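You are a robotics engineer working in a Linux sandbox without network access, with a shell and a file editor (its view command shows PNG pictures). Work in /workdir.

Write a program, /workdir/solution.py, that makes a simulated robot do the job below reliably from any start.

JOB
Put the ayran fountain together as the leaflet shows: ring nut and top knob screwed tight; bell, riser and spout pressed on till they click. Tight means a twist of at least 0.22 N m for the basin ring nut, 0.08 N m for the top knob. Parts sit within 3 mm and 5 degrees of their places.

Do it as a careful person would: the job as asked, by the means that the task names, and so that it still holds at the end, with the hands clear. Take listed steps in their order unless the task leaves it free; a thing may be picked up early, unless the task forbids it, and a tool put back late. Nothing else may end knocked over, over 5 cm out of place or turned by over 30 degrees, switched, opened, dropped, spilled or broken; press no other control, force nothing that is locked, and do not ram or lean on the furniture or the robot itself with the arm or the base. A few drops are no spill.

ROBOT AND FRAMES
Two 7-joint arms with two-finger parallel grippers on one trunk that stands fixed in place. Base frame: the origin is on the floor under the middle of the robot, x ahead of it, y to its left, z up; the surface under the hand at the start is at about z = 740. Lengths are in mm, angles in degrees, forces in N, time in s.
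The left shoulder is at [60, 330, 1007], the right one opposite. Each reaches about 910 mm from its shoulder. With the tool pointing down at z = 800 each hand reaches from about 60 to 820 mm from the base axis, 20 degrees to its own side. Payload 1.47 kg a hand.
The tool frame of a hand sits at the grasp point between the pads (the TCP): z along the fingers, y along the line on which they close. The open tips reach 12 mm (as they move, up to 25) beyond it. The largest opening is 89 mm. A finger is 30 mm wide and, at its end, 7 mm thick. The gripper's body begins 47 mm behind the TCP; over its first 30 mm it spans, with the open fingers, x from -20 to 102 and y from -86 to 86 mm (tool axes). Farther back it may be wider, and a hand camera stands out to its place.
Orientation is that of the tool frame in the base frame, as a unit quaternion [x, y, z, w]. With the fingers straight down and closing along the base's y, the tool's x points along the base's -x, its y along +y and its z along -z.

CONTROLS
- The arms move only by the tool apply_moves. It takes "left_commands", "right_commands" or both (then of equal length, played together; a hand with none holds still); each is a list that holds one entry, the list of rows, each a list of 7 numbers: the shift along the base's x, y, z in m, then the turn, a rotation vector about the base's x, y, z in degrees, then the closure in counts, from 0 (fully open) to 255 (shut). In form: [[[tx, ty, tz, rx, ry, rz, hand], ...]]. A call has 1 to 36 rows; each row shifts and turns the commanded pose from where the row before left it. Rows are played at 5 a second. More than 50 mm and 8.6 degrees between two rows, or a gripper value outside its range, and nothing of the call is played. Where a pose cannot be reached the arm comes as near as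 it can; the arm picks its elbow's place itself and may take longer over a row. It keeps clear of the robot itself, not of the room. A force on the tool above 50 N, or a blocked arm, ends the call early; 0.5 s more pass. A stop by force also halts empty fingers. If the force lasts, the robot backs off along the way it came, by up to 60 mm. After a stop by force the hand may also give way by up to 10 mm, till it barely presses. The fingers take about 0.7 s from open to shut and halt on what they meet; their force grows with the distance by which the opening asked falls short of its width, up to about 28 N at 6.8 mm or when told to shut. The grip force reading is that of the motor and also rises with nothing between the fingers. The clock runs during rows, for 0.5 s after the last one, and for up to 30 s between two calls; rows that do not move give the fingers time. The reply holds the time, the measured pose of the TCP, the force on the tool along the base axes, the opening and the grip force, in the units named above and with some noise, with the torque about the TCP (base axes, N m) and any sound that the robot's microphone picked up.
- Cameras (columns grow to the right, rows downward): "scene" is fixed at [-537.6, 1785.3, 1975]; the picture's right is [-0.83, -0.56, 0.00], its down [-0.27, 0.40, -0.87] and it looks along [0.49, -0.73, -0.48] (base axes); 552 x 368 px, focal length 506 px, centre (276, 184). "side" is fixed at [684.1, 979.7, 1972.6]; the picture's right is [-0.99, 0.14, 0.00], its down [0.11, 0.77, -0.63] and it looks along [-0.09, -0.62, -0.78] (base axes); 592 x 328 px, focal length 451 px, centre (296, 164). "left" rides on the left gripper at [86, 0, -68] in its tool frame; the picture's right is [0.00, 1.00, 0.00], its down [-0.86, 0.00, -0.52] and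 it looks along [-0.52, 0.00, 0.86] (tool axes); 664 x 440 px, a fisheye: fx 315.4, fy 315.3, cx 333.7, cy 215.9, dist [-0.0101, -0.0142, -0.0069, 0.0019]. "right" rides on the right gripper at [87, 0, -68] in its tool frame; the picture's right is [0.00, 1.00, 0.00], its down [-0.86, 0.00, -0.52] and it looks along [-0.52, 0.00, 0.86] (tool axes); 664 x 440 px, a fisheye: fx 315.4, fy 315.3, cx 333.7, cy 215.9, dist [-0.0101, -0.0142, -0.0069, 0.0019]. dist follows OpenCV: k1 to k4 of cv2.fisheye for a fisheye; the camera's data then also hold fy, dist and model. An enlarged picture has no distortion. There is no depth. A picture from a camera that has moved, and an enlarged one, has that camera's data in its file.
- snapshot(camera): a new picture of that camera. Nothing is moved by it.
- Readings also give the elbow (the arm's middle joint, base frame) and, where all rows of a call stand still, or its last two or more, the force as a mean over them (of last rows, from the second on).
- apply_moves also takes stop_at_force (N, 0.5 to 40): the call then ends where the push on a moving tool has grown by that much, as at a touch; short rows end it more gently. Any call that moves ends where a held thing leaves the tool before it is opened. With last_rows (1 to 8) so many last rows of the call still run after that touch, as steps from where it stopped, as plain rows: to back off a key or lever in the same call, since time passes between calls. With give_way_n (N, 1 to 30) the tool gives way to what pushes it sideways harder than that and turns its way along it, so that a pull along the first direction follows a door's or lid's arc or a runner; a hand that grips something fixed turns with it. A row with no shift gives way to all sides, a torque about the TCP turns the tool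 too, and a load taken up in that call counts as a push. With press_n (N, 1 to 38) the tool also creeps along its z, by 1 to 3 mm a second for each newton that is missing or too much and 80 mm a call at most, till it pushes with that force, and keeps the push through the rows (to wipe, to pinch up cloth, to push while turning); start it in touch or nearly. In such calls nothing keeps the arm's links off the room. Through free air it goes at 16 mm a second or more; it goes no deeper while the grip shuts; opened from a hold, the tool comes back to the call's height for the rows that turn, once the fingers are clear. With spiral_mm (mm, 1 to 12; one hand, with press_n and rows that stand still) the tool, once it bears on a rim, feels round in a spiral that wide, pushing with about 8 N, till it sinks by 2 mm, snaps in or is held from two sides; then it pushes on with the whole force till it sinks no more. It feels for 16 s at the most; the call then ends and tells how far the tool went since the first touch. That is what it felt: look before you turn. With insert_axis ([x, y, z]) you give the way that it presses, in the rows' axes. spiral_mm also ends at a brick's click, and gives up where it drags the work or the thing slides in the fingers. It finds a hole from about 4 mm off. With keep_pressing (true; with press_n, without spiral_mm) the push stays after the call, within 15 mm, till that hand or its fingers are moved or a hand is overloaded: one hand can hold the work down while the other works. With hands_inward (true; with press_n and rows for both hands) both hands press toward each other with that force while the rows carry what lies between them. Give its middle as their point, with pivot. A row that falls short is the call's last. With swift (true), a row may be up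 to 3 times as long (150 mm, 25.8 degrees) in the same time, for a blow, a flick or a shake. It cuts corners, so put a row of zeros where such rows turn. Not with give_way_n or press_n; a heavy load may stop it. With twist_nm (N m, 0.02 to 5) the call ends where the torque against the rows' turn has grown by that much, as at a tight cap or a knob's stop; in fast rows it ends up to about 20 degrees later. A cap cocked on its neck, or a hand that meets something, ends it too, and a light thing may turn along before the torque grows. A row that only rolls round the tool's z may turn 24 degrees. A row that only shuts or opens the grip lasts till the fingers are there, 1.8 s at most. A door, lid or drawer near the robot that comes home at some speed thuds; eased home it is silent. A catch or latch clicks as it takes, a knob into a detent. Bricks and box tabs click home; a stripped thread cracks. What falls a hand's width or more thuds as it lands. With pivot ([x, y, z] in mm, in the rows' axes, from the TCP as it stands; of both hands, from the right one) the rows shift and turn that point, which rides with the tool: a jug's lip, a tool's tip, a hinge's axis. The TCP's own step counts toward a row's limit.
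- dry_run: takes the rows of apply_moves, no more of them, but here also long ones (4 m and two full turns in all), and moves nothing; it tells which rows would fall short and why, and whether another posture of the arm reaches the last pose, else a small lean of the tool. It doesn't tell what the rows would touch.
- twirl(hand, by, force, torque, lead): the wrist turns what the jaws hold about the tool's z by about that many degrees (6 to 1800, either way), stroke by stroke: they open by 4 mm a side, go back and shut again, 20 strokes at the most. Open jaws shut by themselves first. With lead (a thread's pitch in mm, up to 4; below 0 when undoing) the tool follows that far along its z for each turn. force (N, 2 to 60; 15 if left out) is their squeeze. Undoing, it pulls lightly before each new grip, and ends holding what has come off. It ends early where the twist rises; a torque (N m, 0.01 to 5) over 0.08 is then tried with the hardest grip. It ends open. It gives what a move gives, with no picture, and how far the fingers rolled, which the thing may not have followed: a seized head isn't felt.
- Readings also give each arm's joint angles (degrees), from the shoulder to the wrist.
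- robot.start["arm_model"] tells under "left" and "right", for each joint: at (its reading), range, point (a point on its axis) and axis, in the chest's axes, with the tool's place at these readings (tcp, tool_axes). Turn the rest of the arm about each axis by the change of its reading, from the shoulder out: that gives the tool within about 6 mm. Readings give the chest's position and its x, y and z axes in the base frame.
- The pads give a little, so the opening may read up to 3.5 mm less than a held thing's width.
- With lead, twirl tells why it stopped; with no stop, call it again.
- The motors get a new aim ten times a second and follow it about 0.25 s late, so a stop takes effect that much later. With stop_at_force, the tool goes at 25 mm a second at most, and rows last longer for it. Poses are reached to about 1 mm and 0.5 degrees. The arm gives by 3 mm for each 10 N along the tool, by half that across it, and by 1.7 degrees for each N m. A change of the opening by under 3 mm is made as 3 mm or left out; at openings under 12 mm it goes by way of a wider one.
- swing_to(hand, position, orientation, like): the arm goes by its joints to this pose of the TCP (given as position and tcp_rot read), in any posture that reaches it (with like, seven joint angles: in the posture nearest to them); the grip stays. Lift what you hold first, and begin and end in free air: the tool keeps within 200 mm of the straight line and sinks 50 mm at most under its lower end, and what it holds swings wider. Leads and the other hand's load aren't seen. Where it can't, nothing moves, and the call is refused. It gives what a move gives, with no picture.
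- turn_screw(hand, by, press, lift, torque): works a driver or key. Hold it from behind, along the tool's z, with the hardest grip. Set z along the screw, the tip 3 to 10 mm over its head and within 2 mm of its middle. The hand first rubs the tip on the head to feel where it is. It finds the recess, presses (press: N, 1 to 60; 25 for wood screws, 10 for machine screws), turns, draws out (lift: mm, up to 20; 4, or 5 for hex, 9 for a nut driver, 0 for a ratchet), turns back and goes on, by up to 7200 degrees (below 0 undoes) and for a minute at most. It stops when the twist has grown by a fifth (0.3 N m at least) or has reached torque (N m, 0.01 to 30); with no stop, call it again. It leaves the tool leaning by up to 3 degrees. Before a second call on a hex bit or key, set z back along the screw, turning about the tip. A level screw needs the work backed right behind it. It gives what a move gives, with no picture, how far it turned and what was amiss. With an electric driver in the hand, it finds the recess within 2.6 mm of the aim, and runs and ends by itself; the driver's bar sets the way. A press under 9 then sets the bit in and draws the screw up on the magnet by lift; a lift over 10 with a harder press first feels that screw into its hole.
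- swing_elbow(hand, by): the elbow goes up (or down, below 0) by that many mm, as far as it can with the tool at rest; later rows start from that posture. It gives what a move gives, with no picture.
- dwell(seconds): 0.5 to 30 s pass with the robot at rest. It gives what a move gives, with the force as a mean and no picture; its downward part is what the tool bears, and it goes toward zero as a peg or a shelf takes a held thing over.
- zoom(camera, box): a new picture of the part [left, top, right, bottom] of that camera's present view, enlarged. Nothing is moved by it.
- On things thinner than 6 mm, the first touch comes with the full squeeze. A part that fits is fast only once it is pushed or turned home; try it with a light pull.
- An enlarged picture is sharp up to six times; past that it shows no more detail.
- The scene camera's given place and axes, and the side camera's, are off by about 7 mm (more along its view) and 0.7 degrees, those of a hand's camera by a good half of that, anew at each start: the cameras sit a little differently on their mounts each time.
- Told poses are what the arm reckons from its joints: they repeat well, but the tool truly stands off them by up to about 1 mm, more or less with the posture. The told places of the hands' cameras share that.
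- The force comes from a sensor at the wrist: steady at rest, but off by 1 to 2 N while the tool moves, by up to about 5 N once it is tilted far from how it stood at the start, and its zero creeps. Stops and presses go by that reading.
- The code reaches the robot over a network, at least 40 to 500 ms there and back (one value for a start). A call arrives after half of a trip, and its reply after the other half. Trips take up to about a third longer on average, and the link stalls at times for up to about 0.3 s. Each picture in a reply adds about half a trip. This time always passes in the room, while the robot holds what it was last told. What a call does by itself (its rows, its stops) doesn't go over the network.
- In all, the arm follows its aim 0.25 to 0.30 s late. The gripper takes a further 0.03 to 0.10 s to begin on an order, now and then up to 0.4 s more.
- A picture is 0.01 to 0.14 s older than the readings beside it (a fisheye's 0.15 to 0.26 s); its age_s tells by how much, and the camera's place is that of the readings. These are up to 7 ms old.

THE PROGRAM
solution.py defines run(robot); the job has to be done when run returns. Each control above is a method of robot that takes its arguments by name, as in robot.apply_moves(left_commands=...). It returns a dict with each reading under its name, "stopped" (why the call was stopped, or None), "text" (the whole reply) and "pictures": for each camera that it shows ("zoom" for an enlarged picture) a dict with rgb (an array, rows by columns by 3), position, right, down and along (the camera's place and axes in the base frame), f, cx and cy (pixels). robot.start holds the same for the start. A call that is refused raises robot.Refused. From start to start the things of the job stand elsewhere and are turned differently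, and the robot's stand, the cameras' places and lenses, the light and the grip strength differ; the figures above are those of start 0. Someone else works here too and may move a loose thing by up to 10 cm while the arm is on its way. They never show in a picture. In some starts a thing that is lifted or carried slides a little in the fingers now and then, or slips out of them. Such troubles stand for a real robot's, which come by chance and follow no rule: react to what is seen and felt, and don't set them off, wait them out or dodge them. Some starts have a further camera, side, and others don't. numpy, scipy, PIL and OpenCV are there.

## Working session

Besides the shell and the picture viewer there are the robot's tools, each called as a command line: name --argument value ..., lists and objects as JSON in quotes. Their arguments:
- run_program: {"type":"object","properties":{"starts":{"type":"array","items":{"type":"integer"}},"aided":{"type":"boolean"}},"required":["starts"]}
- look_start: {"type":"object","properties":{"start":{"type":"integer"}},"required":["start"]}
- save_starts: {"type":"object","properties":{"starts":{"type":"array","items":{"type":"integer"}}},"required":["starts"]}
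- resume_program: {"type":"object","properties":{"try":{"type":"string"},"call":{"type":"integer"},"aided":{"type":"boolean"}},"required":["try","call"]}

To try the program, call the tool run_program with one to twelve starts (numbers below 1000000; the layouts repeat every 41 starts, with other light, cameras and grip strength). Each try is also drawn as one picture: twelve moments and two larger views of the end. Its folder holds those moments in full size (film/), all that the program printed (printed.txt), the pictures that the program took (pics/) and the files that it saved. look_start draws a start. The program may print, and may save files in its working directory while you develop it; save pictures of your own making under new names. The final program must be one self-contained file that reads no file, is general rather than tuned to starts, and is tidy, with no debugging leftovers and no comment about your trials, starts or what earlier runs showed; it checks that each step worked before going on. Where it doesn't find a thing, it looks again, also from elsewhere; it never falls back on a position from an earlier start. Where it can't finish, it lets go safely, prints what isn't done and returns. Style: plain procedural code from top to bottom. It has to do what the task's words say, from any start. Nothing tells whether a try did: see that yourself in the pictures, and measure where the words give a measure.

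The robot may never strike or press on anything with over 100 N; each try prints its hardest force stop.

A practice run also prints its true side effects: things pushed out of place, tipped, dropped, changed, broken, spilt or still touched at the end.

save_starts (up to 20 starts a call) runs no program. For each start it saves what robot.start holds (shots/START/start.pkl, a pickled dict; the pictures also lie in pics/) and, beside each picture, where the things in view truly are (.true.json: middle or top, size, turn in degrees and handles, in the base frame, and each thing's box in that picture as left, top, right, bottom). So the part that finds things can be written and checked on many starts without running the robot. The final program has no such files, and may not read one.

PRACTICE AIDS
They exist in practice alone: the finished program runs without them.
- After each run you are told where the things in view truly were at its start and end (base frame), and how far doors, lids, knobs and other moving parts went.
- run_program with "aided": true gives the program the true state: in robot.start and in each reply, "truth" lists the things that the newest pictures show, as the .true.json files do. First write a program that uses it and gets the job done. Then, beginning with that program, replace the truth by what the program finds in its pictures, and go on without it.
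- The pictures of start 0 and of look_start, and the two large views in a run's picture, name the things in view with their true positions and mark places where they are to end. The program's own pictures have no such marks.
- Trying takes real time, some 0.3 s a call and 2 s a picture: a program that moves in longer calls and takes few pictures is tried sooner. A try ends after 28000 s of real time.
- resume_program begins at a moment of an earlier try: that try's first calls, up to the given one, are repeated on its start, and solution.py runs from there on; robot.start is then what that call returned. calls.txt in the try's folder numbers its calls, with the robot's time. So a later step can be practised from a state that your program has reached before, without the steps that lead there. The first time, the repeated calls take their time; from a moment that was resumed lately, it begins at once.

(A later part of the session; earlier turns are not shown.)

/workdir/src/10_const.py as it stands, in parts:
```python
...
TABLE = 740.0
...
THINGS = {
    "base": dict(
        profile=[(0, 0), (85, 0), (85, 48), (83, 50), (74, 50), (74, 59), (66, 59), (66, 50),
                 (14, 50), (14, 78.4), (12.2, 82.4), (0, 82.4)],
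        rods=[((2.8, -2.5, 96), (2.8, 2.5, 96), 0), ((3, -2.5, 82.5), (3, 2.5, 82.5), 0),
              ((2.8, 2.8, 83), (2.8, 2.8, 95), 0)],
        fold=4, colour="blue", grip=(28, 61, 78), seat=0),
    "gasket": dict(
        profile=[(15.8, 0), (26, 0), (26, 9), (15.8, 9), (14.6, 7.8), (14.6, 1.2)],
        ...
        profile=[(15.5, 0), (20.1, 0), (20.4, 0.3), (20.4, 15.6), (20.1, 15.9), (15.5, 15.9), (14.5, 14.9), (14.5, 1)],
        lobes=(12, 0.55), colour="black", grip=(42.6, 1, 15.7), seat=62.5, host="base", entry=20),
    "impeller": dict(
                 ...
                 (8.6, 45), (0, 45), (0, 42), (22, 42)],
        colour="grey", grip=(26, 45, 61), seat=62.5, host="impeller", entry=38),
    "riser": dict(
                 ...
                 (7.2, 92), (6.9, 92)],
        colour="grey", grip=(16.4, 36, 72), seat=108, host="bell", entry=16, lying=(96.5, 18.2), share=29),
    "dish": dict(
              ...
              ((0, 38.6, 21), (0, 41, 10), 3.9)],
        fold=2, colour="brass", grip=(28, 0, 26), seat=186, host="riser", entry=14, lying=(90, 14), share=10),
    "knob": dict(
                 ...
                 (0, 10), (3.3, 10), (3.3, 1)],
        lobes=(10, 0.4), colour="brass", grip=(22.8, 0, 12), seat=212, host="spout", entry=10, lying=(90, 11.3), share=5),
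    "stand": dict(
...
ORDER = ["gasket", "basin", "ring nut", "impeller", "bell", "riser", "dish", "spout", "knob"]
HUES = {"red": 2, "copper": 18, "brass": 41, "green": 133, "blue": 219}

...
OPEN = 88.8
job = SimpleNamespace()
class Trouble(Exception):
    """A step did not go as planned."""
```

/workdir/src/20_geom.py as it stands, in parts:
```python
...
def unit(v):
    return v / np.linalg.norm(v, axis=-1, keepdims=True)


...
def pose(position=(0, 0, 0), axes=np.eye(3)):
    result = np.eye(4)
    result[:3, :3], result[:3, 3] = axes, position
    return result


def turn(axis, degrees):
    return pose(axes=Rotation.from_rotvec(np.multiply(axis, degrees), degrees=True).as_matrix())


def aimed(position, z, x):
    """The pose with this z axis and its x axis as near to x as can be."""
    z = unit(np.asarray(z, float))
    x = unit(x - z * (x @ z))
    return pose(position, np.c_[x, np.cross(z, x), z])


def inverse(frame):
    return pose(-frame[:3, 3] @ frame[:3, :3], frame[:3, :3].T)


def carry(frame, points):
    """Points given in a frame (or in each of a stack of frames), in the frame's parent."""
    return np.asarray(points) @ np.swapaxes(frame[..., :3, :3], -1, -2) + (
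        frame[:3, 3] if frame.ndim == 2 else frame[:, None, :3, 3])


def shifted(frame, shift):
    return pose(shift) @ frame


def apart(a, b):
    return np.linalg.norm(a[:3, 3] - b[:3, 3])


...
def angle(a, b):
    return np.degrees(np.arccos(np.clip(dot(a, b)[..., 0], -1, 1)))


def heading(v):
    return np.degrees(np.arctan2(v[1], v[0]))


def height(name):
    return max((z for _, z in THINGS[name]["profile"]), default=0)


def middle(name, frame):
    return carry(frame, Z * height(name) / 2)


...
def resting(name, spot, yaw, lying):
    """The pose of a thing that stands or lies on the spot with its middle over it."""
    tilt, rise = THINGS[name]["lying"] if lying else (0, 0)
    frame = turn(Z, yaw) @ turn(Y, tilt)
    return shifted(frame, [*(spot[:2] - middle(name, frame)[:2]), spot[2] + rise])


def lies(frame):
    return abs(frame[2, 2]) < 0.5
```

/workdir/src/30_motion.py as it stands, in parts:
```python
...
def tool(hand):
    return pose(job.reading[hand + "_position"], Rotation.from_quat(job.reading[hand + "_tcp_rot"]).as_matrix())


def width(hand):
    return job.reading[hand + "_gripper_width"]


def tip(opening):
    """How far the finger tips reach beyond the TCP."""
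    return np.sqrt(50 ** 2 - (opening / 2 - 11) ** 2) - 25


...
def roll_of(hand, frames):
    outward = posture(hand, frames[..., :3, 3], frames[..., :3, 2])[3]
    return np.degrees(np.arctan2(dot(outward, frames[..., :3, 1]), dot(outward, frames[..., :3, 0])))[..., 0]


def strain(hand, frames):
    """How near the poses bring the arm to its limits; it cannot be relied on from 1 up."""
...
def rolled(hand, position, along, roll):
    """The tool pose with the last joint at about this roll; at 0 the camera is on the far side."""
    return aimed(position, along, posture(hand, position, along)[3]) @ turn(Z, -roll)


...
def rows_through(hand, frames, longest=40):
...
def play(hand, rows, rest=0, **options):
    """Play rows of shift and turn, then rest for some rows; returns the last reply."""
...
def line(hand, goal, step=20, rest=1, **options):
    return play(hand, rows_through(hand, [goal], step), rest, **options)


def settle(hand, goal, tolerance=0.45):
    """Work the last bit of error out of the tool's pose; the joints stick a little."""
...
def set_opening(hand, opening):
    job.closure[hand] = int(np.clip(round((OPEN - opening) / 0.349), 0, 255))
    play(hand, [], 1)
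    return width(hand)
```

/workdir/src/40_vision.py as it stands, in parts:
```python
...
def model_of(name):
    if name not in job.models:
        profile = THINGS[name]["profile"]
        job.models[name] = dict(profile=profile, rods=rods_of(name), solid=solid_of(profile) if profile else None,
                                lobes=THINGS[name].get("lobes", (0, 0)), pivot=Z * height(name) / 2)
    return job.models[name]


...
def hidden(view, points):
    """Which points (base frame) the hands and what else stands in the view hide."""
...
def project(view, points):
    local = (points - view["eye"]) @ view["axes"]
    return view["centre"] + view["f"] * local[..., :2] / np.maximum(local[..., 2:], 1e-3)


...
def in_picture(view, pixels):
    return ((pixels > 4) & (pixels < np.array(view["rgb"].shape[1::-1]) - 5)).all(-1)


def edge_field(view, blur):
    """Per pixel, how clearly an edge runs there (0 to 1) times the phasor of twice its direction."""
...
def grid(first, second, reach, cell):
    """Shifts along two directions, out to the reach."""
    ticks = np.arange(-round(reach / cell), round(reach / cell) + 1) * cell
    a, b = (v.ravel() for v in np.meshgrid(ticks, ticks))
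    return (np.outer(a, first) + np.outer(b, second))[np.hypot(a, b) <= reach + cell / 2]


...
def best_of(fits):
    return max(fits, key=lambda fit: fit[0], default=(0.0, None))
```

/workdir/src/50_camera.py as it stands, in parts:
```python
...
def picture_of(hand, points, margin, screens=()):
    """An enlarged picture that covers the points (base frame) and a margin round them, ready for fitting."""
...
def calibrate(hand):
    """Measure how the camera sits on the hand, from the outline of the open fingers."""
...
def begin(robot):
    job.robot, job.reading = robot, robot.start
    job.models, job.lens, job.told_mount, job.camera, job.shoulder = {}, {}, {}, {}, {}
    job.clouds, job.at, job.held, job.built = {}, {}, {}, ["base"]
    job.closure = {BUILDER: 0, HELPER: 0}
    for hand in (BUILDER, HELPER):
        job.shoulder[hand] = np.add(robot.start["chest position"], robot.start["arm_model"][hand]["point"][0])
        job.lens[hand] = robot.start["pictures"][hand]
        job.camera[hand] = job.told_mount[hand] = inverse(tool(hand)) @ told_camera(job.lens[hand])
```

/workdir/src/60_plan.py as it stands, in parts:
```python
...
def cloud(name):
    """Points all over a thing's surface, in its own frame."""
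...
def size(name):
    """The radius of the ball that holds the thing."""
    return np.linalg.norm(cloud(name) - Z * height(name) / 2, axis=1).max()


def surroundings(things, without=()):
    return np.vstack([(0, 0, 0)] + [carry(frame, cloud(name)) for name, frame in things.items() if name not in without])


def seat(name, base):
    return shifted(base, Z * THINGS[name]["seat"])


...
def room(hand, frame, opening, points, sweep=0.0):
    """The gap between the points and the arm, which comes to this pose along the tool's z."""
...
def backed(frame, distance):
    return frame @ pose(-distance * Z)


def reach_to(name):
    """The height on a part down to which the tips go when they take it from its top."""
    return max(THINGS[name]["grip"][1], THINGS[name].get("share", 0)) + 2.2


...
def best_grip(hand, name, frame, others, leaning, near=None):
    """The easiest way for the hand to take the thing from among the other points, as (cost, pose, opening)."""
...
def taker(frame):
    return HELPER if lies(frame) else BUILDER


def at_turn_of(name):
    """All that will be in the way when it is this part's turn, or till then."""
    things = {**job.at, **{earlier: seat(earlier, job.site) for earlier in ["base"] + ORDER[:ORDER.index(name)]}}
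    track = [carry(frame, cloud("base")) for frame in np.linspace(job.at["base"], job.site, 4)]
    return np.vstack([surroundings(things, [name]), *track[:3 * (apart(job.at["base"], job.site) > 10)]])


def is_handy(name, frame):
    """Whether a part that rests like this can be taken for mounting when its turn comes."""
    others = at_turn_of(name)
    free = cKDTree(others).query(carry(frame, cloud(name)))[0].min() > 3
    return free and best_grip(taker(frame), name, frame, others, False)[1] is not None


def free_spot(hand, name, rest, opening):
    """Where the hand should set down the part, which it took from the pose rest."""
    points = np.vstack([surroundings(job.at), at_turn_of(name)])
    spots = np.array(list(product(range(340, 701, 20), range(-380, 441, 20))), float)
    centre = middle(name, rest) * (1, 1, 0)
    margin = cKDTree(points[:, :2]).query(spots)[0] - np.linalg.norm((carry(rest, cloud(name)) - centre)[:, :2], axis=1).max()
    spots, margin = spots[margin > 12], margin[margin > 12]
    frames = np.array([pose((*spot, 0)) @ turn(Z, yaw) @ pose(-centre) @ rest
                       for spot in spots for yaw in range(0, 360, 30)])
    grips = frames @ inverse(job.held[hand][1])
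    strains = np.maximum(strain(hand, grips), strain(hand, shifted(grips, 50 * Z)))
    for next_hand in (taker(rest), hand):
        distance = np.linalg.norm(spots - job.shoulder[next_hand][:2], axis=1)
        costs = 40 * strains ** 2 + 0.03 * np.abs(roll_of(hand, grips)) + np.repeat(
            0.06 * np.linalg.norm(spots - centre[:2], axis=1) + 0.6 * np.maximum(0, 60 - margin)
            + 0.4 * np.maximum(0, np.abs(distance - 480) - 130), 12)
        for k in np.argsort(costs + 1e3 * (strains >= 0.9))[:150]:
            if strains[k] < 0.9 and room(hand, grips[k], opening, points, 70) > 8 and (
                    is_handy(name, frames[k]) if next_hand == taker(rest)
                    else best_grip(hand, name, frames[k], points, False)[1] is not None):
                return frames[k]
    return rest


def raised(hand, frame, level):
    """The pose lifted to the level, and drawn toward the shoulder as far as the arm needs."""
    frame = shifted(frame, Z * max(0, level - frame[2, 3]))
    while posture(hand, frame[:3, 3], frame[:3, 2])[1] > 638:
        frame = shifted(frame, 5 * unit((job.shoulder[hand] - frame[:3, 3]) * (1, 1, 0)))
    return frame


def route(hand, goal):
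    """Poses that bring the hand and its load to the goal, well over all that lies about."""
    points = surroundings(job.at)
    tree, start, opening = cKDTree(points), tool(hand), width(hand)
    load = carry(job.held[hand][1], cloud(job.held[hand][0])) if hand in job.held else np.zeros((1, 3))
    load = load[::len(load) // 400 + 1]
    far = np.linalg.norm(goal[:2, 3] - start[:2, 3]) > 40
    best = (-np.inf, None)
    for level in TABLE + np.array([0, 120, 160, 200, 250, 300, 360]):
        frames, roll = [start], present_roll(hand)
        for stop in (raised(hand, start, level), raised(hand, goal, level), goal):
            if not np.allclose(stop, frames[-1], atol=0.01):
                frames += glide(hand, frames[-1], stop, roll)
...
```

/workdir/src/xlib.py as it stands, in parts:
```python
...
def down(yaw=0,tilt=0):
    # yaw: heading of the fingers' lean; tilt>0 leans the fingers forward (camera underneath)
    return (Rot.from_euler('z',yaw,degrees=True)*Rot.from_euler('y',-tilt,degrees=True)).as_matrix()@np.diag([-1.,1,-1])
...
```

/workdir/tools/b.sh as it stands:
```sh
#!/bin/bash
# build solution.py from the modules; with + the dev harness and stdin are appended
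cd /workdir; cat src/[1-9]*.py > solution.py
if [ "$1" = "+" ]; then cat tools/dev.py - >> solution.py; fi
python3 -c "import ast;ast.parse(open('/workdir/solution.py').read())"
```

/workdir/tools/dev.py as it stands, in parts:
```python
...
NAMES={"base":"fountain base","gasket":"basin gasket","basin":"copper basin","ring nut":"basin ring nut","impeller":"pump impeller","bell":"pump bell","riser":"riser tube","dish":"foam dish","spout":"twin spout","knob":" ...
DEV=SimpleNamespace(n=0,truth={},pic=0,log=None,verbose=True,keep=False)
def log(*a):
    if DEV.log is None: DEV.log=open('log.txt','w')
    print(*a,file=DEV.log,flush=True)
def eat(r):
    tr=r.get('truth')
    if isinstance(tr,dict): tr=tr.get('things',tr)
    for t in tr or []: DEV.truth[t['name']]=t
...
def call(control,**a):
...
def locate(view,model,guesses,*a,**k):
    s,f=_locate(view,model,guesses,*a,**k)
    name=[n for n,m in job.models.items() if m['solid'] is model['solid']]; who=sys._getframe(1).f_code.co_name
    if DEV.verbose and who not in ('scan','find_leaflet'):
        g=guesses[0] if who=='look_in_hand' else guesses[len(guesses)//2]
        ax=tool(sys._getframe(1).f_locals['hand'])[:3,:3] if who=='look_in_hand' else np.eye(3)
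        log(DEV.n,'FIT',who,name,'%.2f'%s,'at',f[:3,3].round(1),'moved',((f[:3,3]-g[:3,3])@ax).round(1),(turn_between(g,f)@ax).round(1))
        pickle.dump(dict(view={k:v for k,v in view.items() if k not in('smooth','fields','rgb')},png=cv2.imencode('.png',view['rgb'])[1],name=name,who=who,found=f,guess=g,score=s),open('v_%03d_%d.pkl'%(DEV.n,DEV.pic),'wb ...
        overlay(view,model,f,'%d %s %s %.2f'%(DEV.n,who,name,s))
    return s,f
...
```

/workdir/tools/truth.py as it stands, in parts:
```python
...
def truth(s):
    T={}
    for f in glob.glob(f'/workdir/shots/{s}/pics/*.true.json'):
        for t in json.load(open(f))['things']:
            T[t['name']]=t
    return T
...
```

```bash
cd /workdir; python3 - <<'E'
def sub(p,a,b):
    s=open(p).read(); assert a in s,(p,a); open(p,'w').write(s.replace(a,b))
C='src/10_const.py'
sub(C,'''(14, 50), (14, 78.4), (12.2, 82.4), (0, 82.4)],
        rods=[((2.8, -2.5, 96), (2.8, 2.5, 96), 0), ((3, -2.5, 82.5), (3, 2.5, 82.5), 0),
              ((2.8, 2.8, 83), (2.8, 2.8, 95), 0)],
        fold=4, colour="blue", grip=(28, 61, 78), seat=0),
''','''(14, 50), (14, 78.4), (12.2, 82.4), (3.5, 82.4), (3.5, 96), (0, 96)],
        colour="blue", grip=(28, 61, 78), seat=0),
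    "shaft": dict(
        profile=[(0, 82), (2.9, 82), (2.9, 95.5), (0, 95.5)],
        rods=[((2.8, -2.5, 96), (2.8, 2.5, 96), 0), ((3, -2.5, 82.5), (3, 2.5, 82.5), 0),
              ((2.8, 2.8, 83), (2.8, 2.8, 95), 0)],
        fold=4),
''')
sub(C,'seat=62.5, host="base", entry=20)','seat=62.5, host="base", entry=20, thread=(6, 0.3))')
sub(C,'host="impeller", entry=38)','host="impeller", entry=38, clicks=True)')
sub(C,'host="bell", entry=16,','host="bell", entry=16, clicks=True,\n       ')
sub(C,'host="riser", entry=14,','host="riser", entry=14, clicks=True,\n       ')
sub(C,'host="spout", entry=10,','host="spout", entry=10, thread=(6, 0.12),\n       ')
sub('src/50_camera.py','''    job.closure = {BUILDER: 0, HELPER: 0}
''','''    job.closure, job.zone = {BUILDER: 0, HELPER: 0}, None
''')
P='src/60_plan.py'
s=open(P).read()
s=s.replace("job.held[hand][1]","job.held[hand].hold").replace("job.held[hand][0]","job.held[hand].name")
s=s.replace('''def free_spot(hand, name, rest, opening):
    """Where the hand should set down the part, which it took from the pose rest."""
    points = np.vstack([surroundings(job.at), at_turn_of(name)])
    spots = np.array(list(product(range(340, 701, 20), range(-380, 441, 20))), float)
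''','''def free_spot(hand):
    """Where the hand should set down its load."""
    name, rest, opening = job.held[hand].name, job.held[hand].rest, job.held[hand].opening
    points = np.vstack([surroundings(job.at), at_turn_of(name)])
    spots = np.array(list(product(*(np.arange(low, high, 20) for low, high in job.zone.T))))
''')
s=s.replace('''def raised(''','''def choose_site():
    """Where to build: on the spot if the builder reaches it, or else where the base is most easily slid."""
    base = job.at["base"]
    stretch = base[:2, 3] - job.shoulder[BUILDER][:2]
    if np.linalg.norm(stretch) < 650 or "basin" in job.built:
        return base
    shifts = grid(X, Y, 300, 15)
    shifts = shifts[np.abs(np.linalg.norm(stretch + shifts[:, :2], axis=1) - 520) < 100]
    tracks = base[:2, 3] + shifts[:, None, :2] * np.linspace(0.1, 1, 10)[:, None]
    costs = 0.1 * np.linalg.norm(shifts, axis=1)
    for name in set(job.at) - set(job.built):
        gaps = cKDTree(carry(job.at[name], cloud(name))[:, :2]).query(tracks)[0]
        costs += (gaps.min(1) < 92) * {"stand": 1000, "leaflet": 1000, "basin": 40}.get(name, 8)
        costs += (gaps[:, -1] < 115) * 8
    return shifted(base, shifts[costs.argmin()])


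def raised(''')
open(P,'w').write(s)
E
cat > src/70_handle.py <<'E'
# ------------------------------------------------------------------ handling
def other(hand):
    return HELPER if hand == BUILDER else BUILDER


def load_pose(hand):
    return tool(hand) @ job.held[hand].hold


def grips_something(hand):
    """Whether something keeps the fingers from the opening that was asked of them."""
    return width(hand) > OPEN - 0.349 * job.closure[hand] + 1.2 and job.reading[hand + "_finger_force"] > 1.5


def check_load(hand):
    if hand in job.held and not grips_something(hand):
        raise Trouble("the %s slipped out of the fingers" % job.held.pop(hand).name)


def travel(hand, goal):
    reply = play(hand, rows_through(hand, route(hand, goal)), 2)
    check_load(hand)
    if reply["stopped"] or apart(tool(hand), goal) > 8:
        raise Trouble("the %s arm did not get there (%s)" % (hand, reply["stopped"]))


def park(hand):
    goal = rolled(hand, np.array([300, 390 if hand == "left" else -390, 1080.0]), -Z, 0)
    if apart(tool(hand), goal) > 20:
        travel(hand, goal)


def all_but(name):
    return [(thing, frame) for thing, frame in job.at.items() if thing not in (name, "leaflet")]


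def turned_guesses(name, frame, turns):
    """The pose turned about the vertical through the thing's middle, where that makes a difference."""
    centre = pose(middle(name, frame))
    turns = turns if lies(frame) or "rods" in THINGS[name] else [0]
    return [centre @ turn(Z, degrees) @ inverse(centre) @ frame for degrees in turns]


def look_closely(hand, name):
    """Measure a thing that should be about where it was last seen."""
    frame = job.at[name]
    view = picture_of(hand, carry(frame, cloud(name)), 14, all_but(name))
    guesses = turned_guesses(name, frame, range(-15, 16, 5))
    score, found = locate(view, model_of(name), guesses, np.eye(3), 14, (3, 3, 0.7, 0, 0, 6))
    if score < FAIR:
        raise Trouble("the %s is not where it was" % name)
    job.at[name] = shifted(found, Z * (frame[2, 3] - found[2, 3]))


def look_in_hand(hand):
    """Measure how the part sits between the pads; tells whether it could be seen there."""
    name, hold = job.held[hand].name, job.held[hand].hold
    model, spread = model_of(name), (3, 1.5, 0.5, 1.5, 3, 4)
    if name == "gasket":
        hold = aimed(hold[:3, 3], hold[:3, 2], X)
        model = dict(model, squash=(1, width(hand) / THINGS[name]["grip"][0], 1))
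    if name == "basin":
        spread = (3, 3, 3, 3, 3, 3)
    frame, axes = tool(hand) @ hold, tool(hand)[:3, :3]
    view = picture_of(hand, carry(frame, cloud(name)[np.hypot(*cloud(name).T[:2]) < 75]), 10)
    pads = tool(hand) @ pose(Z * (tip(width(hand)) - 8))
    guesses = [pads @ turn(X if name == "basin" else Y, degrees) @ inverse(pads) @ frame
               for degrees in (0, -2, 2, -5, 5, -10, 10, -17, 17)]
    kept = locate(view, model, [frame], view["axes"], 0, (0.7, 0.7, 0.5, 2, 2, 2), 0.35)
    slid = locate(view, model, guesses, axes[:, [0, 2, 1]], 8, spread, 0.7)
    score, found = slid if slid[0] > kept[0] + 0.06 or name == "basin" else kept
    if score >= FAIR:
        job.held[hand].hold = inverse(tool(hand)) @ found
    return score >= FAIR


def squeeze(hand, name):
    """Shut the fingers on the part, gently on the rubber gasket, and tell whether they hold it properly."""
    thickness = THINGS[name]["grip"][0]
    set_opening(hand, thickness - (3.6 if name == "gasket" else 9))
    play(hand, [], 3)
    return grips_something(hand) and -4.5 < width(hand) - thickness < 2.5


def take_up(hand, name, frame, rest, opening):
    """Note that the hand holds the part, which can be set down as in the pose rest; the pads have centred it."""
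    hold = inverse(tool(hand)) @ frame
    hold = hold if name == "basin" else shifted(hold, -Y * middle(name, hold)[1])
    job.held[hand] = SimpleNamespace(name=name, hold=hold, rest=rest, opening=opening)


def pick(hand, name, leaning):
    park(other(hand))
    grip = None
    for _ in range(4):
        _, wanted, opening = best_grip(hand, name, job.at[name], surroundings(job.at, [name]), leaning, grip)
        if wanted is None:
            raise Trouble("no room to take the %s" % name)
        set_opening(hand, opening)
        if grip is not None and apart(wanted, grip) < 6 > angle(wanted[:3, 0], grip[:3, 0]):
            break
        grip = wanted
        travel(hand, raised(hand, backed(grip, 60), 0))
        look_closely(hand, name)
    depth = 45 if name == "basin" else 28
    line(hand, backed(wanted, depth), rest=2)
    settle(hand, backed(wanted, depth), 0.9)
    reply = line(hand, wanted, step=5, stop_at_force=6)
    reached = not reply["stopped"] or apart(tool(hand), wanted) < 2.5
    if not (reached and squeeze(hand, name)):
        set_opening(hand, opening)
        line(hand, backed(wanted, 60))
        raise Trouble("the fingers missed the %s" % name)
    frame = job.at.pop(name)
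    take_up(hand, name, frame, frame, opening)


def lift(hand, rise):
    line(hand, shifted(tool(hand), Z * rise), step=10)
    check_load(hand)


def let_go(hand, frame):
    """Leave the part at this pose and draw the hand back."""
    load = job.held.pop(hand)
    job.at[load.name] = frame
    set_opening(hand, load.opening)
    line(hand, backed(tool(hand), 65), step=12, rest=2)


def set_down(hand):
    """Put the hand's load on a free spot of the table."""
    load, spot = job.held[hand], free_spot(hand)
    travel(hand, shifted(spot, 40 * Z) @ inverse(load.hold))
    seen = look_in_hand(hand)
    goal = spot @ inverse(load.hold)
    line(hand, shifted(goal, 30 * Z), step=10, rest=0)
    line(hand, shifted(goal, -2 * Z), step=3, stop_at_force=7 if load.name == "basin" else 3)
    if seen and tool(hand)[2, 3] > goal[2, 3] + 6:
        job.blocked.append(spot[:3, 3])
        lift(hand, 50)
        raise Trouble("something lies where the %s was to go" % load.name)
    let_go(hand, spot)


def easier_hand(name):
    frame, others = job.at[name], surroundings(job.at, [name])
    return min((BUILDER, HELPER),
               key=lambda hand: best_grip(hand, name, frame, others, True)[0] + 20 * (hand != taker(frame)))


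def relocate(name):
    """Bring a part that is too far off or hemmed in to where it can be taken for mounting."""
    hand = easier_hand(name)
    pick(hand, name, True)
    lift(hand, 45)
    set_down(hand)


def slide_base():
    """Draw the base to the site by its post."""
    hand = easier_hand("base")
    pick(hand, "base", True)
    shift = (job.site - load_pose(hand))[:3, 3] * (1, 1, 0)
    line(hand, shifted(tool(hand), shift), step=6, rest=3)
    let_go(hand, pose((*load_pose(hand)[:2, 3], TABLE), job.site[:3, :3]))
    look_closely(hand, "base")
    if apart(job.at["base"], job.site) > 20:
        raise Trouble("the base did not slide all the way")
    job.site = job.at["base"]


def end_on(name, frame):
    """The builder's pose for taking the part from its top, the camera facing ahead."""
    across = frame[:3, 1] * np.sign(frame[0, 1]) if name == "spout" else X
    return aimed(carry(frame, Z * (reach_to(name) + tip(THINGS[name]["grip"][0]))), -frame[:3, 2], across)


def meeting_pose(name):
    """Where the helper holds the part out: low down, clear of everything and not over the basin."""
    hold, points = job.held[HELPER].hold, surroundings(job.at)
    options = []
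    for spot in product((340, 400, 460, 520), range(-180, 181, 60), (850, 900, 960, 1020)):
        giving = aimed(spot, (0, 1, -1), np.sign(hold[0, 2]) * (Y + Z))
        taking = end_on(name, giving @ hold)
        limits = max(strain(hand, backed(frame, back))
                     for hand, frame in ((HELPER, giving), (BUILDER, taking)) for back in (0, 80))
        gap = min(room(HELPER, giving, 50, points, 70), room(BUILDER, taking, 50, points, 90))
        over_basin = np.linalg.norm(spot[:2] - job.at["base"][:2, 3]) < 150
        options.append((-100 * limits ** 2 - 10 * max(0, 25 - gap) - 0.2 * spot[2] - 40 * over_basin, giving))
    return best_of(options)[1]


def hand_over(name):
    """Pass the part from the helper, which holds it from the side, to the builder."""
    opening = THINGS[name]["grip"][0] + 16
    travel(HELPER, meeting_pose(name))
    if not look_in_hand(HELPER):
        raise Trouble("the %s does not sit in the fingers as it should" % name)
    frame = load_pose(HELPER)
    set_opening(BUILDER, opening)
    travel(BUILDER, backed(end_on(name, frame), height(name) - reach_to(name) + 35))
    check_load(HELPER)
    view = picture_of(BUILDER, carry(frame, cloud(name)), 10)
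    score, frame = locate(view, model_of(name), [frame], view["axes"], 7, (2, 2, 1, 1.5, 1.5, 1.5), 0.7)
    if score < FAIR:
        raise Trouble("the %s is not where the helper should hold it" % name)
    goal = end_on(name, frame)
    line(BUILDER, backed(goal, height(name) - reach_to(name) + 8), rest=2)
    line(BUILDER, backed(goal, 6), step=5, rest=2, stop_at_force=5)
    settle(BUILDER, backed(goal, 6), 0.7)
    line(BUILDER, goal, step=3, rest=2, stop_at_force=4)
    if apart(tool(BUILDER), goal) > 3 or not squeeze(BUILDER, name):
        set_opening(BUILDER, opening)
        line(BUILDER, backed(goal, 90))
        raise Trouble("the builder missed the %s" % name)
    del job.held[HELPER]
    take_up(BUILDER, name, frame, pose((*frame[:2, 3], TABLE)), opening)
    set_opening(HELPER, THINGS[name]["grip"][0] + 11)
    line(HELPER, backed(tool(HELPER), 70), step=12)
    check_load(BUILDER)
    park(HELPER)


def make_handy(name):
    for _ in range(2):
        if not is_handy(name, job.at[name]):
            relocate(name)


def fetch(name):
    """Get the part into the builder's fingers, along the tool's axis."""
    make_handy(name)
    if lies(job.at[name]):
        pick(HELPER, name, False)
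        lift(HELPER, 45)
        hand_over(name)
        if name != "knob":
            return
        # Two hands leave each other too little of the knob, so it is stood up and taken anew.
        set_down(BUILDER)
    pick(BUILDER, name, False)
    lift(BUILDER, 45)


E
cat > src/75_survey.py <<'E'
# ------------------------------------------------------------ finding things
def coloured(view, colour):
    """The pixels that may belong to a thing of this colour; grey things only show by their edges."""
    balanced = view["smooth"] / np.median(view["smooth"], axis=(0, 1))
    hue, saturation, value = cv2.split(cv2.cvtColor(balanced.astype(np.float32), cv2.COLOR_RGB2HSV))
    if colour in HUES:
        return (np.abs((hue - HUES[colour] + 180) % 360 - 180) < 8 + 15 * (colour == "green")) & (saturation > 0.2)
    pale = cv2.dilate(saturation, np.ones((7, 7))) < 0.25
    return pale & (value < 0.5 if colour == "black" else np.abs(edge_field(view, 1)) > 0.6)


def likely_spots(view, name, level, known):
    """Spots at this level where the picture shows most of the thing's colour, the known things aside."""
    mask = coloured(view, THINGS[name]["colour"]).astype(np.uint8)
    for thing, frame in known.items():
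        hull = cv2.convexHull(np.clip(project(view, carry(frame, cloud(thing))), -9e3, 9e3).astype(np.int32))
        cv2.fillConvexPoly(mask, hull, 0)
        cv2.polylines(mask, [hull], True, 0, 7)
    spots = np.stack(np.meshgrid(np.arange(220, 980, 2.0), np.arange(-720, 720, 2.0), level), -1)[:, :, 0]
    middles = spots + Z * min(height(name) / 2, 20)
    pixels = project(view, middles).astype(np.float32)
    found = cv2.remap(mask, pixels[..., 0], pixels[..., 1], cv2.INTER_NEAREST) > 0
    found[found] = ~hidden(view, middles[found])
    share = cv2.GaussianBlur(found.astype(np.float32), (0, 0), min(size(name), 60) / 4)
    peaks = (share > 0.06) & (share == cv2.dilate(share, np.ones((21, 21))))
    return spots[peaks][np.argsort(-share[peaks])][:6]


def scan(view, name, spot, reach, cell):
    """The best fit of the thing near the spot, whichever way it may rest; what is hidden counts against it."""
    thing, step = THINGS[name], cell * 60 / max(size(name), 25) * 3
    yaws = np.arange(0, 360 / thing["fold"], step) if "fold" in thing else [0]
    yaws = np.arange(-24, 24, step) if name == "leaflet" else yaws
    guesses = [resting(name, spot, yaw, False) for yaw in yaws]
    if "lying" in thing:
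        guesses += [resting(name, spot, yaw, True) for yaw in np.arange(0, 360, step)]
    score, frame = locate(dict(view, hands=[]), model_of(name), guesses, np.eye(3), reach, (3, 3, 0.3, 0, 0, 6), cell)
    return score, frame


def find(hand, wide, name, level, known):
    """Look for the thing in a wide picture, then in an enlarged one; returns (score, pose)."""
    if name == "leaflet":
        fits = [scan(wide, name, np.array([850, y, level]), 120, 4) for y in range(-300, 301, 150)]
    else:
        fits = [scan(wide, name, spot, 10 + 0.4 * size(name), 2) for spot in likely_spots(wide, name, level, known)]
    score, frame = best_of(fits)
    if score < 0.15:
        return 0.0, None
    points = carry(frame, cloud(name))
    close = picture_of(hand, points[points[:, 2] < level + 130], 15)
    return scan(close, name, np.r_[middle(name, frame)[:2], level], 10, 1.5 if name == "leaflet" else 1)


def facing_its_label(base, views):
    """The base's pose turned so that the pale label on its wall faces its -y."""
    yaws = np.arange(0, 360, 2)
    outward = np.array([turn(Z, yaw)[:3, 0] for yaw in yaws])
    evidence = np.zeros(len(yaws))
    for view, z in product(views, (14, 24, 34)):
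        wall = base[:3, 3] + 86 * outward + z * Z
        pixels = project(view, wall)
        seen = in_picture(view, pixels) & (angle(outward, unit(view["eye"] - wall)) < 78)
        seen &= ~hidden(dict(view, screens=all_but("base")), wall)
        column, row = pixels[seen].round().astype(int).T
        evidence[seen] += np.where(coloured(view, "blue")[row, column], -1, 1)
    fit = sum(np.roll(evidence, k) for k in range(-14, 15))
    return pose(base[:3, 3]) @ turn(Z, yaws[fit.argmax()] + 90)


def look_out(hand, x, y):
    """A wide picture of the table from above this place."""
    side = 1 if hand == "left" else -1
    park(other(hand))
    travel(hand, aimed((x, y, 1160), (0, 0.27 * side, -1), -side * X) @ inverse(job.camera[hand]))
    return picture_of(hand, [(x + dx, y + side * dy, TABLE) for dx, dy in ((-350, 0), (380, 0), (0, -270), (0, 330))], 0)


def move_fountain(position):
    shift = np.r_[position[:2] - job.at["base"][:2, 3], 0]
    for name in job.built:
        job.at[name] = shifted(job.at[name], shift)


def survey():
    """Find the fountain and all that lies about, from more places if something is missing."""
    anchor = "basin" if "basin" in job.built else "base"
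    wanted = [name for name in SEARCH_ORDER if name == anchor or name not in job.built]
    found, views = {}, []
    for hand, x, y in LOOKOUTS:
        if len(views) >= 4 and all(found.get(name, (0,))[0] > FAIR for name in wanted):
            break
        views.append(look_out(hand, x, y))
        for name in wanted:
            known = {thing: frame for thing, (score, frame) in found.items() if score > SURE}
            if name not in known:
                level = TABLE + THINGS[name]["seat"] if name == anchor else TABLE
                fit = find(hand, views[-1], name, level, known)
                found[name] = best_of([found.get(name, fit), fit])
    missing = [name for name in wanted if found[name][0] <= FAIR]
    job.at = {name: job.at[name] for name in job.built if name in job.at}
    job.at.update({name: found[name][1] for name in wanted if name not in missing + job.built})
    if anchor in missing:
        raise Trouble("the %s is nowhere to be seen" % anchor)
    if anchor == "base":
        job.at["base"] = facing_its_label(pose((*found["base"][1][:2, 3], TABLE)), views)
        job.at.update({name: seat(name, job.at["base"]) for name in job.built})
    move_fountain(found[anchor][1][:3, 3])
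    if job.zone is None:
        places = np.array([frame[:2, 3] for frame in job.at.values()])
        job.zone = np.array([places.min(0) - 40, places.max(0) + 40])


E
cat > src/80_build.py <<'E'
# ------------------------------------------------------------------ building
def look_at_host(name):
    """Measure the part that takes the held one, and with it where the fountain stands."""
    host = THINGS[name]["host"]
    near_top = np.linalg.norm(cloud(host) - Z * height(host), axis=1) < (200 if name in ("gasket", "basin") else 50)
    view = picture_of(BUILDER, carry(job.at[host], cloud(host)[near_top]), 10,
                      [(name, load_pose(BUILDER))] + all_but(host))
    score, found = locate(view, model_of(host), [job.at[host]], np.eye(3), 7, (2, 2, 0.5, 0, 0, 2), 0.7)
    if score < FAIR:
        raise Trouble("the %s is not where it was" % host)
    move_fountain(found[:3, 3])


def look_at_shaft():
    """Measure how the square shaft is turned, and with it the base."""
    base = job.at["base"]
    park(HELPER)
    travel(BUILDER, rolled(BUILDER, base[:3, 3] + 150 * Z, -Z, 0))
    view = picture_of(BUILDER, carry(base, [82 * Z, 96 * Z]), 12)
    guesses = [base @ turn(Z, yaw) for yaw in range(-45, 45, 5)]
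    score, found = locate(view, dict(model_of("shaft"), profile=[]), guesses, np.eye(3), 3, (1, 1, 0.3, 0, 0, 3), 0.3)
    if score < FAIR:
        raise Trouble("the shaft cannot be made out")
    job.at["base"] = pose(base[:3, 3], found[:3, :3])


def seating_turn(name):
    """The turn about the fountain's axis at which the arm can best set the part in its place."""
    hold, points = job.held[BUILDER].hold, surroundings(job.at, job.built)
    options = []
    for yaw in range(90 * (name == "spout"), 360, 360 // THINGS[name].get("fold", 24)):
        low = seat(name, job.at["base"]) @ turn(Z, yaw) @ inverse(hold)
        high = shifted(low, Z * (THINGS[name]["entry"] + 30))
        cost = (25 * max(strain(BUILDER, low), strain(BUILDER, high)) ** 2 + 0.03 * abs(roll_of(BUILDER, low))
                + 3 * max(0, 20 - room(BUILDER, low, width(BUILDER), points)))
        options.append((-cost, turn(Z, yaw)))
    return best_of(options)[1]


def line_up(name):
    """Bring the held part over its place till it nearly meets the fountain; returns that place."""
    spin, entry = seating_turn(name), THINGS[name]["entry"]
    aside = {"basin": 140, "dish": 50}.get(name, 25)
    hover = shifted(seat(name, job.at["base"]) @ spin, Z * (entry + 38)) @ inverse(job.held[BUILDER].hold)
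    travel(BUILDER, raised(BUILDER, shifted(hover, -aside * hover[:3, 0]), 0))
    if not look_in_hand(BUILDER):
        raise Trouble("the %s does not sit in the fingers as it should" % name)
    look_at_host(name)
    place = seat(name, job.at["base"]) @ spin
    goal = place @ inverse(job.held[BUILDER].hold)
    line(BUILDER, shifted(goal, Z * (entry + 25)), step=12)
    line(BUILDER, shifted(goal, Z * (entry + 4)), step=5, rest=2, stop_at_force=5)
    settle(BUILDER, shifted(goal, Z * (entry + 4)))
    check_load(BUILDER)
    return place


def above(place):
    """How far the held part is above its place."""
    return load_pose(BUILDER)[2, 3] - place[2, 3]


def lower(name, place):
    """Lower the held part till it bears on something; tells whether it went on as far as it should."""
    depth = above(place) + 2
    count = int(depth / 3) + 1
    play(BUILDER, [[0, 0, -depth / count / 1000, 0, 0, 0]] * count, 2, stop_at_force=9 if name == "basin" else 6)
    return above(place) < THINGS[name].get("thread", (2,))[0] + 2


def set_on(name):
    """Set the held part on the fountain, feeling for the way in if looking again does not help."""
    for attempt in range(4):
        place = line_up(name)
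        if lower(name, place):
            return place
        if attempt:
            play(BUILDER, [], 4, press_n=8, spiral_mm=3, insert_axis=[0, 0, -1])
            if lower(name, place):
                return place
        lift(BUILDER, THINGS[name]["entry"] + 20 - above(place))
    raise Trouble("the %s does not go on" % name)


def press_home():
    for force in (18, 24, 30, 36):
        if "snap" in play(BUILDER, [], 8, press_n=force, give_way_n=1.5, insert_axis=[0, 0, -1])["text"]:
            return True
    return False


def screw_tight(name):
    for _ in range(6):
        reply = call("twirl", hand=BUILDER, by=1800, force=20, torque=THINGS[name]["thread"][1], lead=1)
        if "torque asked for" in reply["text"]:
            return True
    return False


def check_seat(name, place):
    """Look at the part that was just let go; it has to sit level and all the way down."""
    view = picture_of(BUILDER, carry(place, cloud(name)), 10, all_but(name))
    guesses = [shifted(place, z * Z) for z in np.arange(-1, THINGS[name]["entry"] + 5)]
    score, found = locate(view, model_of(name), guesses, np.eye(3), 0, (0.3, 0.3, 2, 1.5, 1.5, 3), 0.25)
    if score < FAIR or apart(found, place) > 2.8 or angle(found[:3, 2], Z) > 4.5:
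        raise Trouble("the %s does not sit in its place" % name)


def mount(name):
    if name not in job.at:
        raise Trouble("the %s is nowhere to be seen" % name)
    if name == "impeller":
        look_at_shaft()
    fetch(name)
    place = set_on(name)
    fast = press_home() if "clicks" in THINGS[name] else screw_tight(name) if "thread" in THINGS[name] else True
    let_go(BUILDER, place)
    check_seat(name, place)
    if not fast:
        raise Trouble("the %s is not fast" % name)
    job.built.append(name)


def lay_out():
    """Bring the base and the parts to where the builder can work with them."""
    job.site = choose_site()
    for name in ORDER:
        if name in job.at and name not in job.built:
            make_handy(name)
    if apart(job.site, job.at["base"]) > 1:
        slide_base()


def free_hands():
    """Put down whatever is held and take both hands, open, out of the way."""
    for hand in (BUILDER, HELPER):
        if hand in job.held:
            set_down(hand)
        park(hand)
        set_opening(hand, OPEN)


def run(robot):
    begin(robot)
    for hand in (BUILDER, HELPER):
        calibrate(hand)
    for _ in range(10):
        try:
            free_hands()
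            survey()
            lay_out()
            for name in ORDER[len(job.built) - 1:]:
                mount(name)
            break
        except (Trouble, robot.Refused) as trouble:
            print("Trouble:", trouble)
    free_hands()
    print("Mounted:", ", ".join(job.built[1:]))
E
python3 - <<'E'
def sub(p,a,b):
    s=open(p).read(); assert a in s,(p,a); open(p,'w').write(s.replace(a,b))
sub('/workdir/src/10_const.py','''HUES = {''','''SEARCH_ORDER = ["leaflet", "base", "basin", "dish", "gasket", "impeller", "spout", "knob", "ring nut", "stand",
                "bell", "riser"]
LOOKOUTS = [(HELPER, 570, -80), (HELPER, 570, -330), (BUILDER, 570, 80), (BUILDER, 570, 330),
            (BUILDER, 440, 200), (BUILDER, 640, 220), (HELPER, 440, -200), (HELPER, 640, -220)]
FAIR, SURE = 0.3, 0.55
HUES = {''')
sub('/workdir/src/50_camera.py','job.closure, job.zone = {BUILDER: 0, HELPER: 0}, None','job.closure, job.zone, job.blocked = {BUILDER: 0, HELPER: 0}, None, []')
sub('/workdir/src/60_plan.py','points = np.vstack([surroundings(job.at), at_turn_of(name)])','points = np.vstack([surroundings(job.at), at_turn_of(name), *job.blocked])')
sub('/workdir/tools/dev.py',"if DEV.verbose and who not in ('scan','find_leaflet'):","if DEV.verbose and f is not None and (who!='scan' or sys._getframe(2).f_code.co_name=='find' and a[-1]<2):")
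E
grep -n "def size" -A3 src/60_plan.py
```

```text
25:def size(name):
26-    """The radius of the ball that holds the thing."""
27-    return np.linalg.norm(cloud(name) - Z * height(name) / 2, axis=1).max()
28-
```

```bash
cd /workdir; sed -i 's/cell \* 60 \/ max(size(name), 25) \* 3/180 * cell \/ max(size(name), 25)/' src/75_survey.py
cat >> tools/dev.py <<'E'
def compare():
    for n,F in job.at.items():
        t=DEV.truth.get(NAMES[n])
        if t and n!='leaflet':
            log('CMP',n,'err',(middle(n,F)-t['centre']).round(1),'lies' if lies(F) else '','yaw %.0f'%heading(F[:3,2] if lies(F) else F[:3,0]),'true',t['yaw'])
        else: log('CMP',n,F[:3,3].round(0),'yaw %.1f'%heading(F[:3,0]), t and (t['centre'],t['yaw']))
E
tools/b.sh + <<'E'
def run(robot):
    begin(robot); eat(robot.start); DEV.keep=True
    for hand in (BUILDER,HELPER): calibrate(hand)
    t=time.process_time(); free_hands(); survey(); log('cpu',time.process_time()-t); compare()
    pickle.dump(job.at,open('at.pkl','wb'))
E
```

```text
(no output)
```

run_program --starts '[29,33,37,30]' --aided true

```text
start 29: the program ran to its end; ended at 54 s after 35 calls; force stops 0; side effects: none; picture: runs/023_start29/film.png
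truly, at the start (base frame, mm): fountain base middle [688.0, 87.0, 788.0], turned -89.0 degrees; basin gasket middle [548.0, -31.0, 744.0], turned 114.0 degrees; copper basin middle [713.0, 329.0, 770.0], turned -87.0 degrees; pump impeller middle [548.0, 195.0, 749.0], turned -124.0 degrees; foam dish middle [758.0, -274.0, 756.0], turned -14.0 degrees; basin ring nut middle [357.0, 334.0, 748.0], turned -111.0 degrees; pump bell middle [474.0, 64.0, 770.0], turned 147.0 degrees; riser tube middle [879.0, -151.0, 753.0], turned 163.0 degrees; twin spout middle [524.0, -231.0, 754.0], turned -108.0 degrees; top knob middle [558.0, 102.0, 751.0], turned 127.0 degrees
truly, at the end (base frame, mm): fountain base middle [688.0, 87.0, 788.0], turned -89.0 degrees; basin gasket middle [548.0, -31.0, 744.0], turned 114.0 degrees; copper basin middle [713.0, 329.0, 770.0], turned -87.0 degrees; pump impeller middle [548.0, 195.0, 749.0], turned -124.0 degrees; foam dish middle [758.0, -274.0, 756.0], turned -14.0 degrees; basin ring nut middle [357.0, 334.0, 748.0], turned -111.0 degrees; pump bell middle [474.0, 64.0, 770.0], turned 147.0 degrees; riser tube middle [879.0, -151.0, 753.0], turned 163.0 degrees; twin spout middle [524.0, -231.0, 754.0], turned -108.0 degrees; top knob middle [558.0, 102.0, 751.0], turned 127.0 degrees

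start 33: the program ran to its end; ended at 65 s after 32 calls; force stops 0; side effects: none; picture: runs/023_start33/film.png
truly, at the start (base frame, mm): fountain base middle [619.0, 64.0, 788.0], turned 179.0 degrees; basin gasket middle [494.0, 293.0, 744.0], turned 142.0 degrees; copper basin middle [757.0, 305.0, 770.0], turned 99.0 degrees; pump impeller middle [776.0, 92.0, 749.0], turned 171.0 degrees; foam dish middle [688.0, -373.0, 756.0], turned -138.0 degrees; basin ring nut middle [475.0, -93.0, 748.0], turned -122.0 degrees; pump bell middle [481.0, -189.0, 770.0], turned -176.0 degrees; riser tube middle [581.0, -143.0, 753.0], turned -131.0 degrees; twin spout middle [781.0, -53.0, 754.0], turned 8.0 degrees; top knob middle [414.0, 2.0, 751.0], turned 117.0 degrees; tube stand middle [705.0, -175.0, 751.0], turned -90.0 degrees
truly, at the end (base frame, mm): fountain base middle [619.0, 64.0, 788.0], turned 179.0 degrees; basin gasket middle [494.0, 293.0, 744.0], turned 142.0 degrees; copper basin middle [757.0, 305.0, 770.0], turned 99.0 degrees; pump impeller middle [776.0, 92.0, 749.0], turned 171.0 degrees; foam dish middle [688.0, -373.0, 756.0], turned -138.0 degrees; basin ring nut middle [475.0, -93.0, 748.0], turned -122.0 degrees; pump bell middle [481.0, -189.0, 770.0], turned -176.0 degrees; riser tube middle [581.0, -143.0, 753.0], turned -131.0 degrees; twin spout middle [781.0, -53.0, 754.0], turned 8.0 degrees; top knob middle [414.0, 2.0, 751.0], turned 117.0 degrees

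start 37: the program ran to its end; ended at 57 s after 34 calls; force stops 0; side effects: none; picture: runs/023_start37/film.png
truly, at the start (base frame, mm): fountain base middle [548.0, 105.0, 788.0], turned -9.0 degrees; basin gasket middle [828.0, 29.0, 744.0], turned 7.0 degrees; copper basin middle [741.0, 388.0, 770.0], turned -124.0 degrees; pump impeller middle [474.0, 382.0, 749.0], turned -9.0 degrees; foam dish middle [728.0, -279.0, 756.0], turned 140.0 degrees; basin ring nut middle [546.0, 289.0, 748.0], turned 145.0 degrees; pump bell middle [520.0, -252.0, 770.0], turned -132.0 degrees; riser tube middle [758.0, 176.0, 753.0], turned -175.0 degrees; twin spout middle [412.0, -166.0, 754.0], turned -178.0 degrees; top knob middle [676.0, 112.0, 751.0], turned -66.0 degrees; tube stand middle [705.0, -75.0, 751.0], turned -90.0 degrees
truly, at the end (base frame, mm): fountain base middle [548.0, 105.0, 788.0], turned -9.0 degrees; basin gasket middle [828.0, 29.0, 744.0], turned 7.0 degrees; copper basin middle [741.0, 388.0, 770.0], turned -124.0 degrees; pump impeller middle [474.0, 382.0, 749.0], turned -9.0 degrees; foam dish middle [728.0, -279.0, 756.0], turned 140.0 degrees; basin ring nut middle [546.0, 289.0, 748.0], turned 145.0 degrees; pump bell middle [520.0, -252.0, 770.0], turned -132.0 degrees; riser tube middle [758.0, 176.0, 753.0], turned -175.0 degrees; twin spout middle [412.0, -166.0, 754.0], turned -178.0 degrees; top knob middle [676.0, 112.0, 751.0], turned -66.0 degrees

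start 30: the program ran to its end; ended at 54 s after 32 calls; force stops 0; side effects: none; picture: runs/023_start30/film.png
truly, at the start (base frame, mm): fountain base middle [714.0, -128.0, 788.0], turned 57.0 degrees; basin gasket middle [500.0, -268.0, 744.0], turned 3.0 degrees; copper basin middle [626.0, 267.0, 770.0], turned -161.0 degrees; pump impeller middle [459.0, -191.0, 749.0], turned 43.0 degrees; foam dish middle [382.0, -397.0, 756.0], turned -16.0 degrees; basin ring nut middle [563.0, 65.0, 748.0], turned 132.0 degrees; pump bell middle [766.0, -352.0, 770.0], turned 164.0 degrees; riser tube middle [434.0, -559.0, 753.0], turned -125.0 degrees; twin spout middle [658.0, -439.0, 754.0], turned 146.0 degrees; top knob middle [531.0, -440.0, 751.0], turned 112.0 degrees; tube stand middle [655.0, -325.0, 751.0], turned -90.0 degrees
truly, at the end (base frame, mm): fountain base middle [714.0, -128.0, 788.0], turned 57.0 degrees; basin gasket middle [500.0, -268.0, 744.0], turned 3.0 degrees; copper basin middle [626.0, 267.0, 770.0], turned -161.0 degrees; pump impeller middle [459.0, -191.0, 749.0], turned 43.0 degrees; foam dish middle [382.0, -397.0, 756.0], turned -16.0 degrees; basin ring nut middle [563.0, 65.0, 748.0], turned 132.0 degrees; pump bell middle [766.0, -352.0, 770.0], turned 164.0 degrees; riser tube middle [434.0, -559.0, 753.0], turned -125.0 degrees; twin spout middle [658.0, -439.0, 754.0], turned 146.0 degrees; top knob middle [531.0, -440.0, 751.0], turned 112.0 degrees
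```

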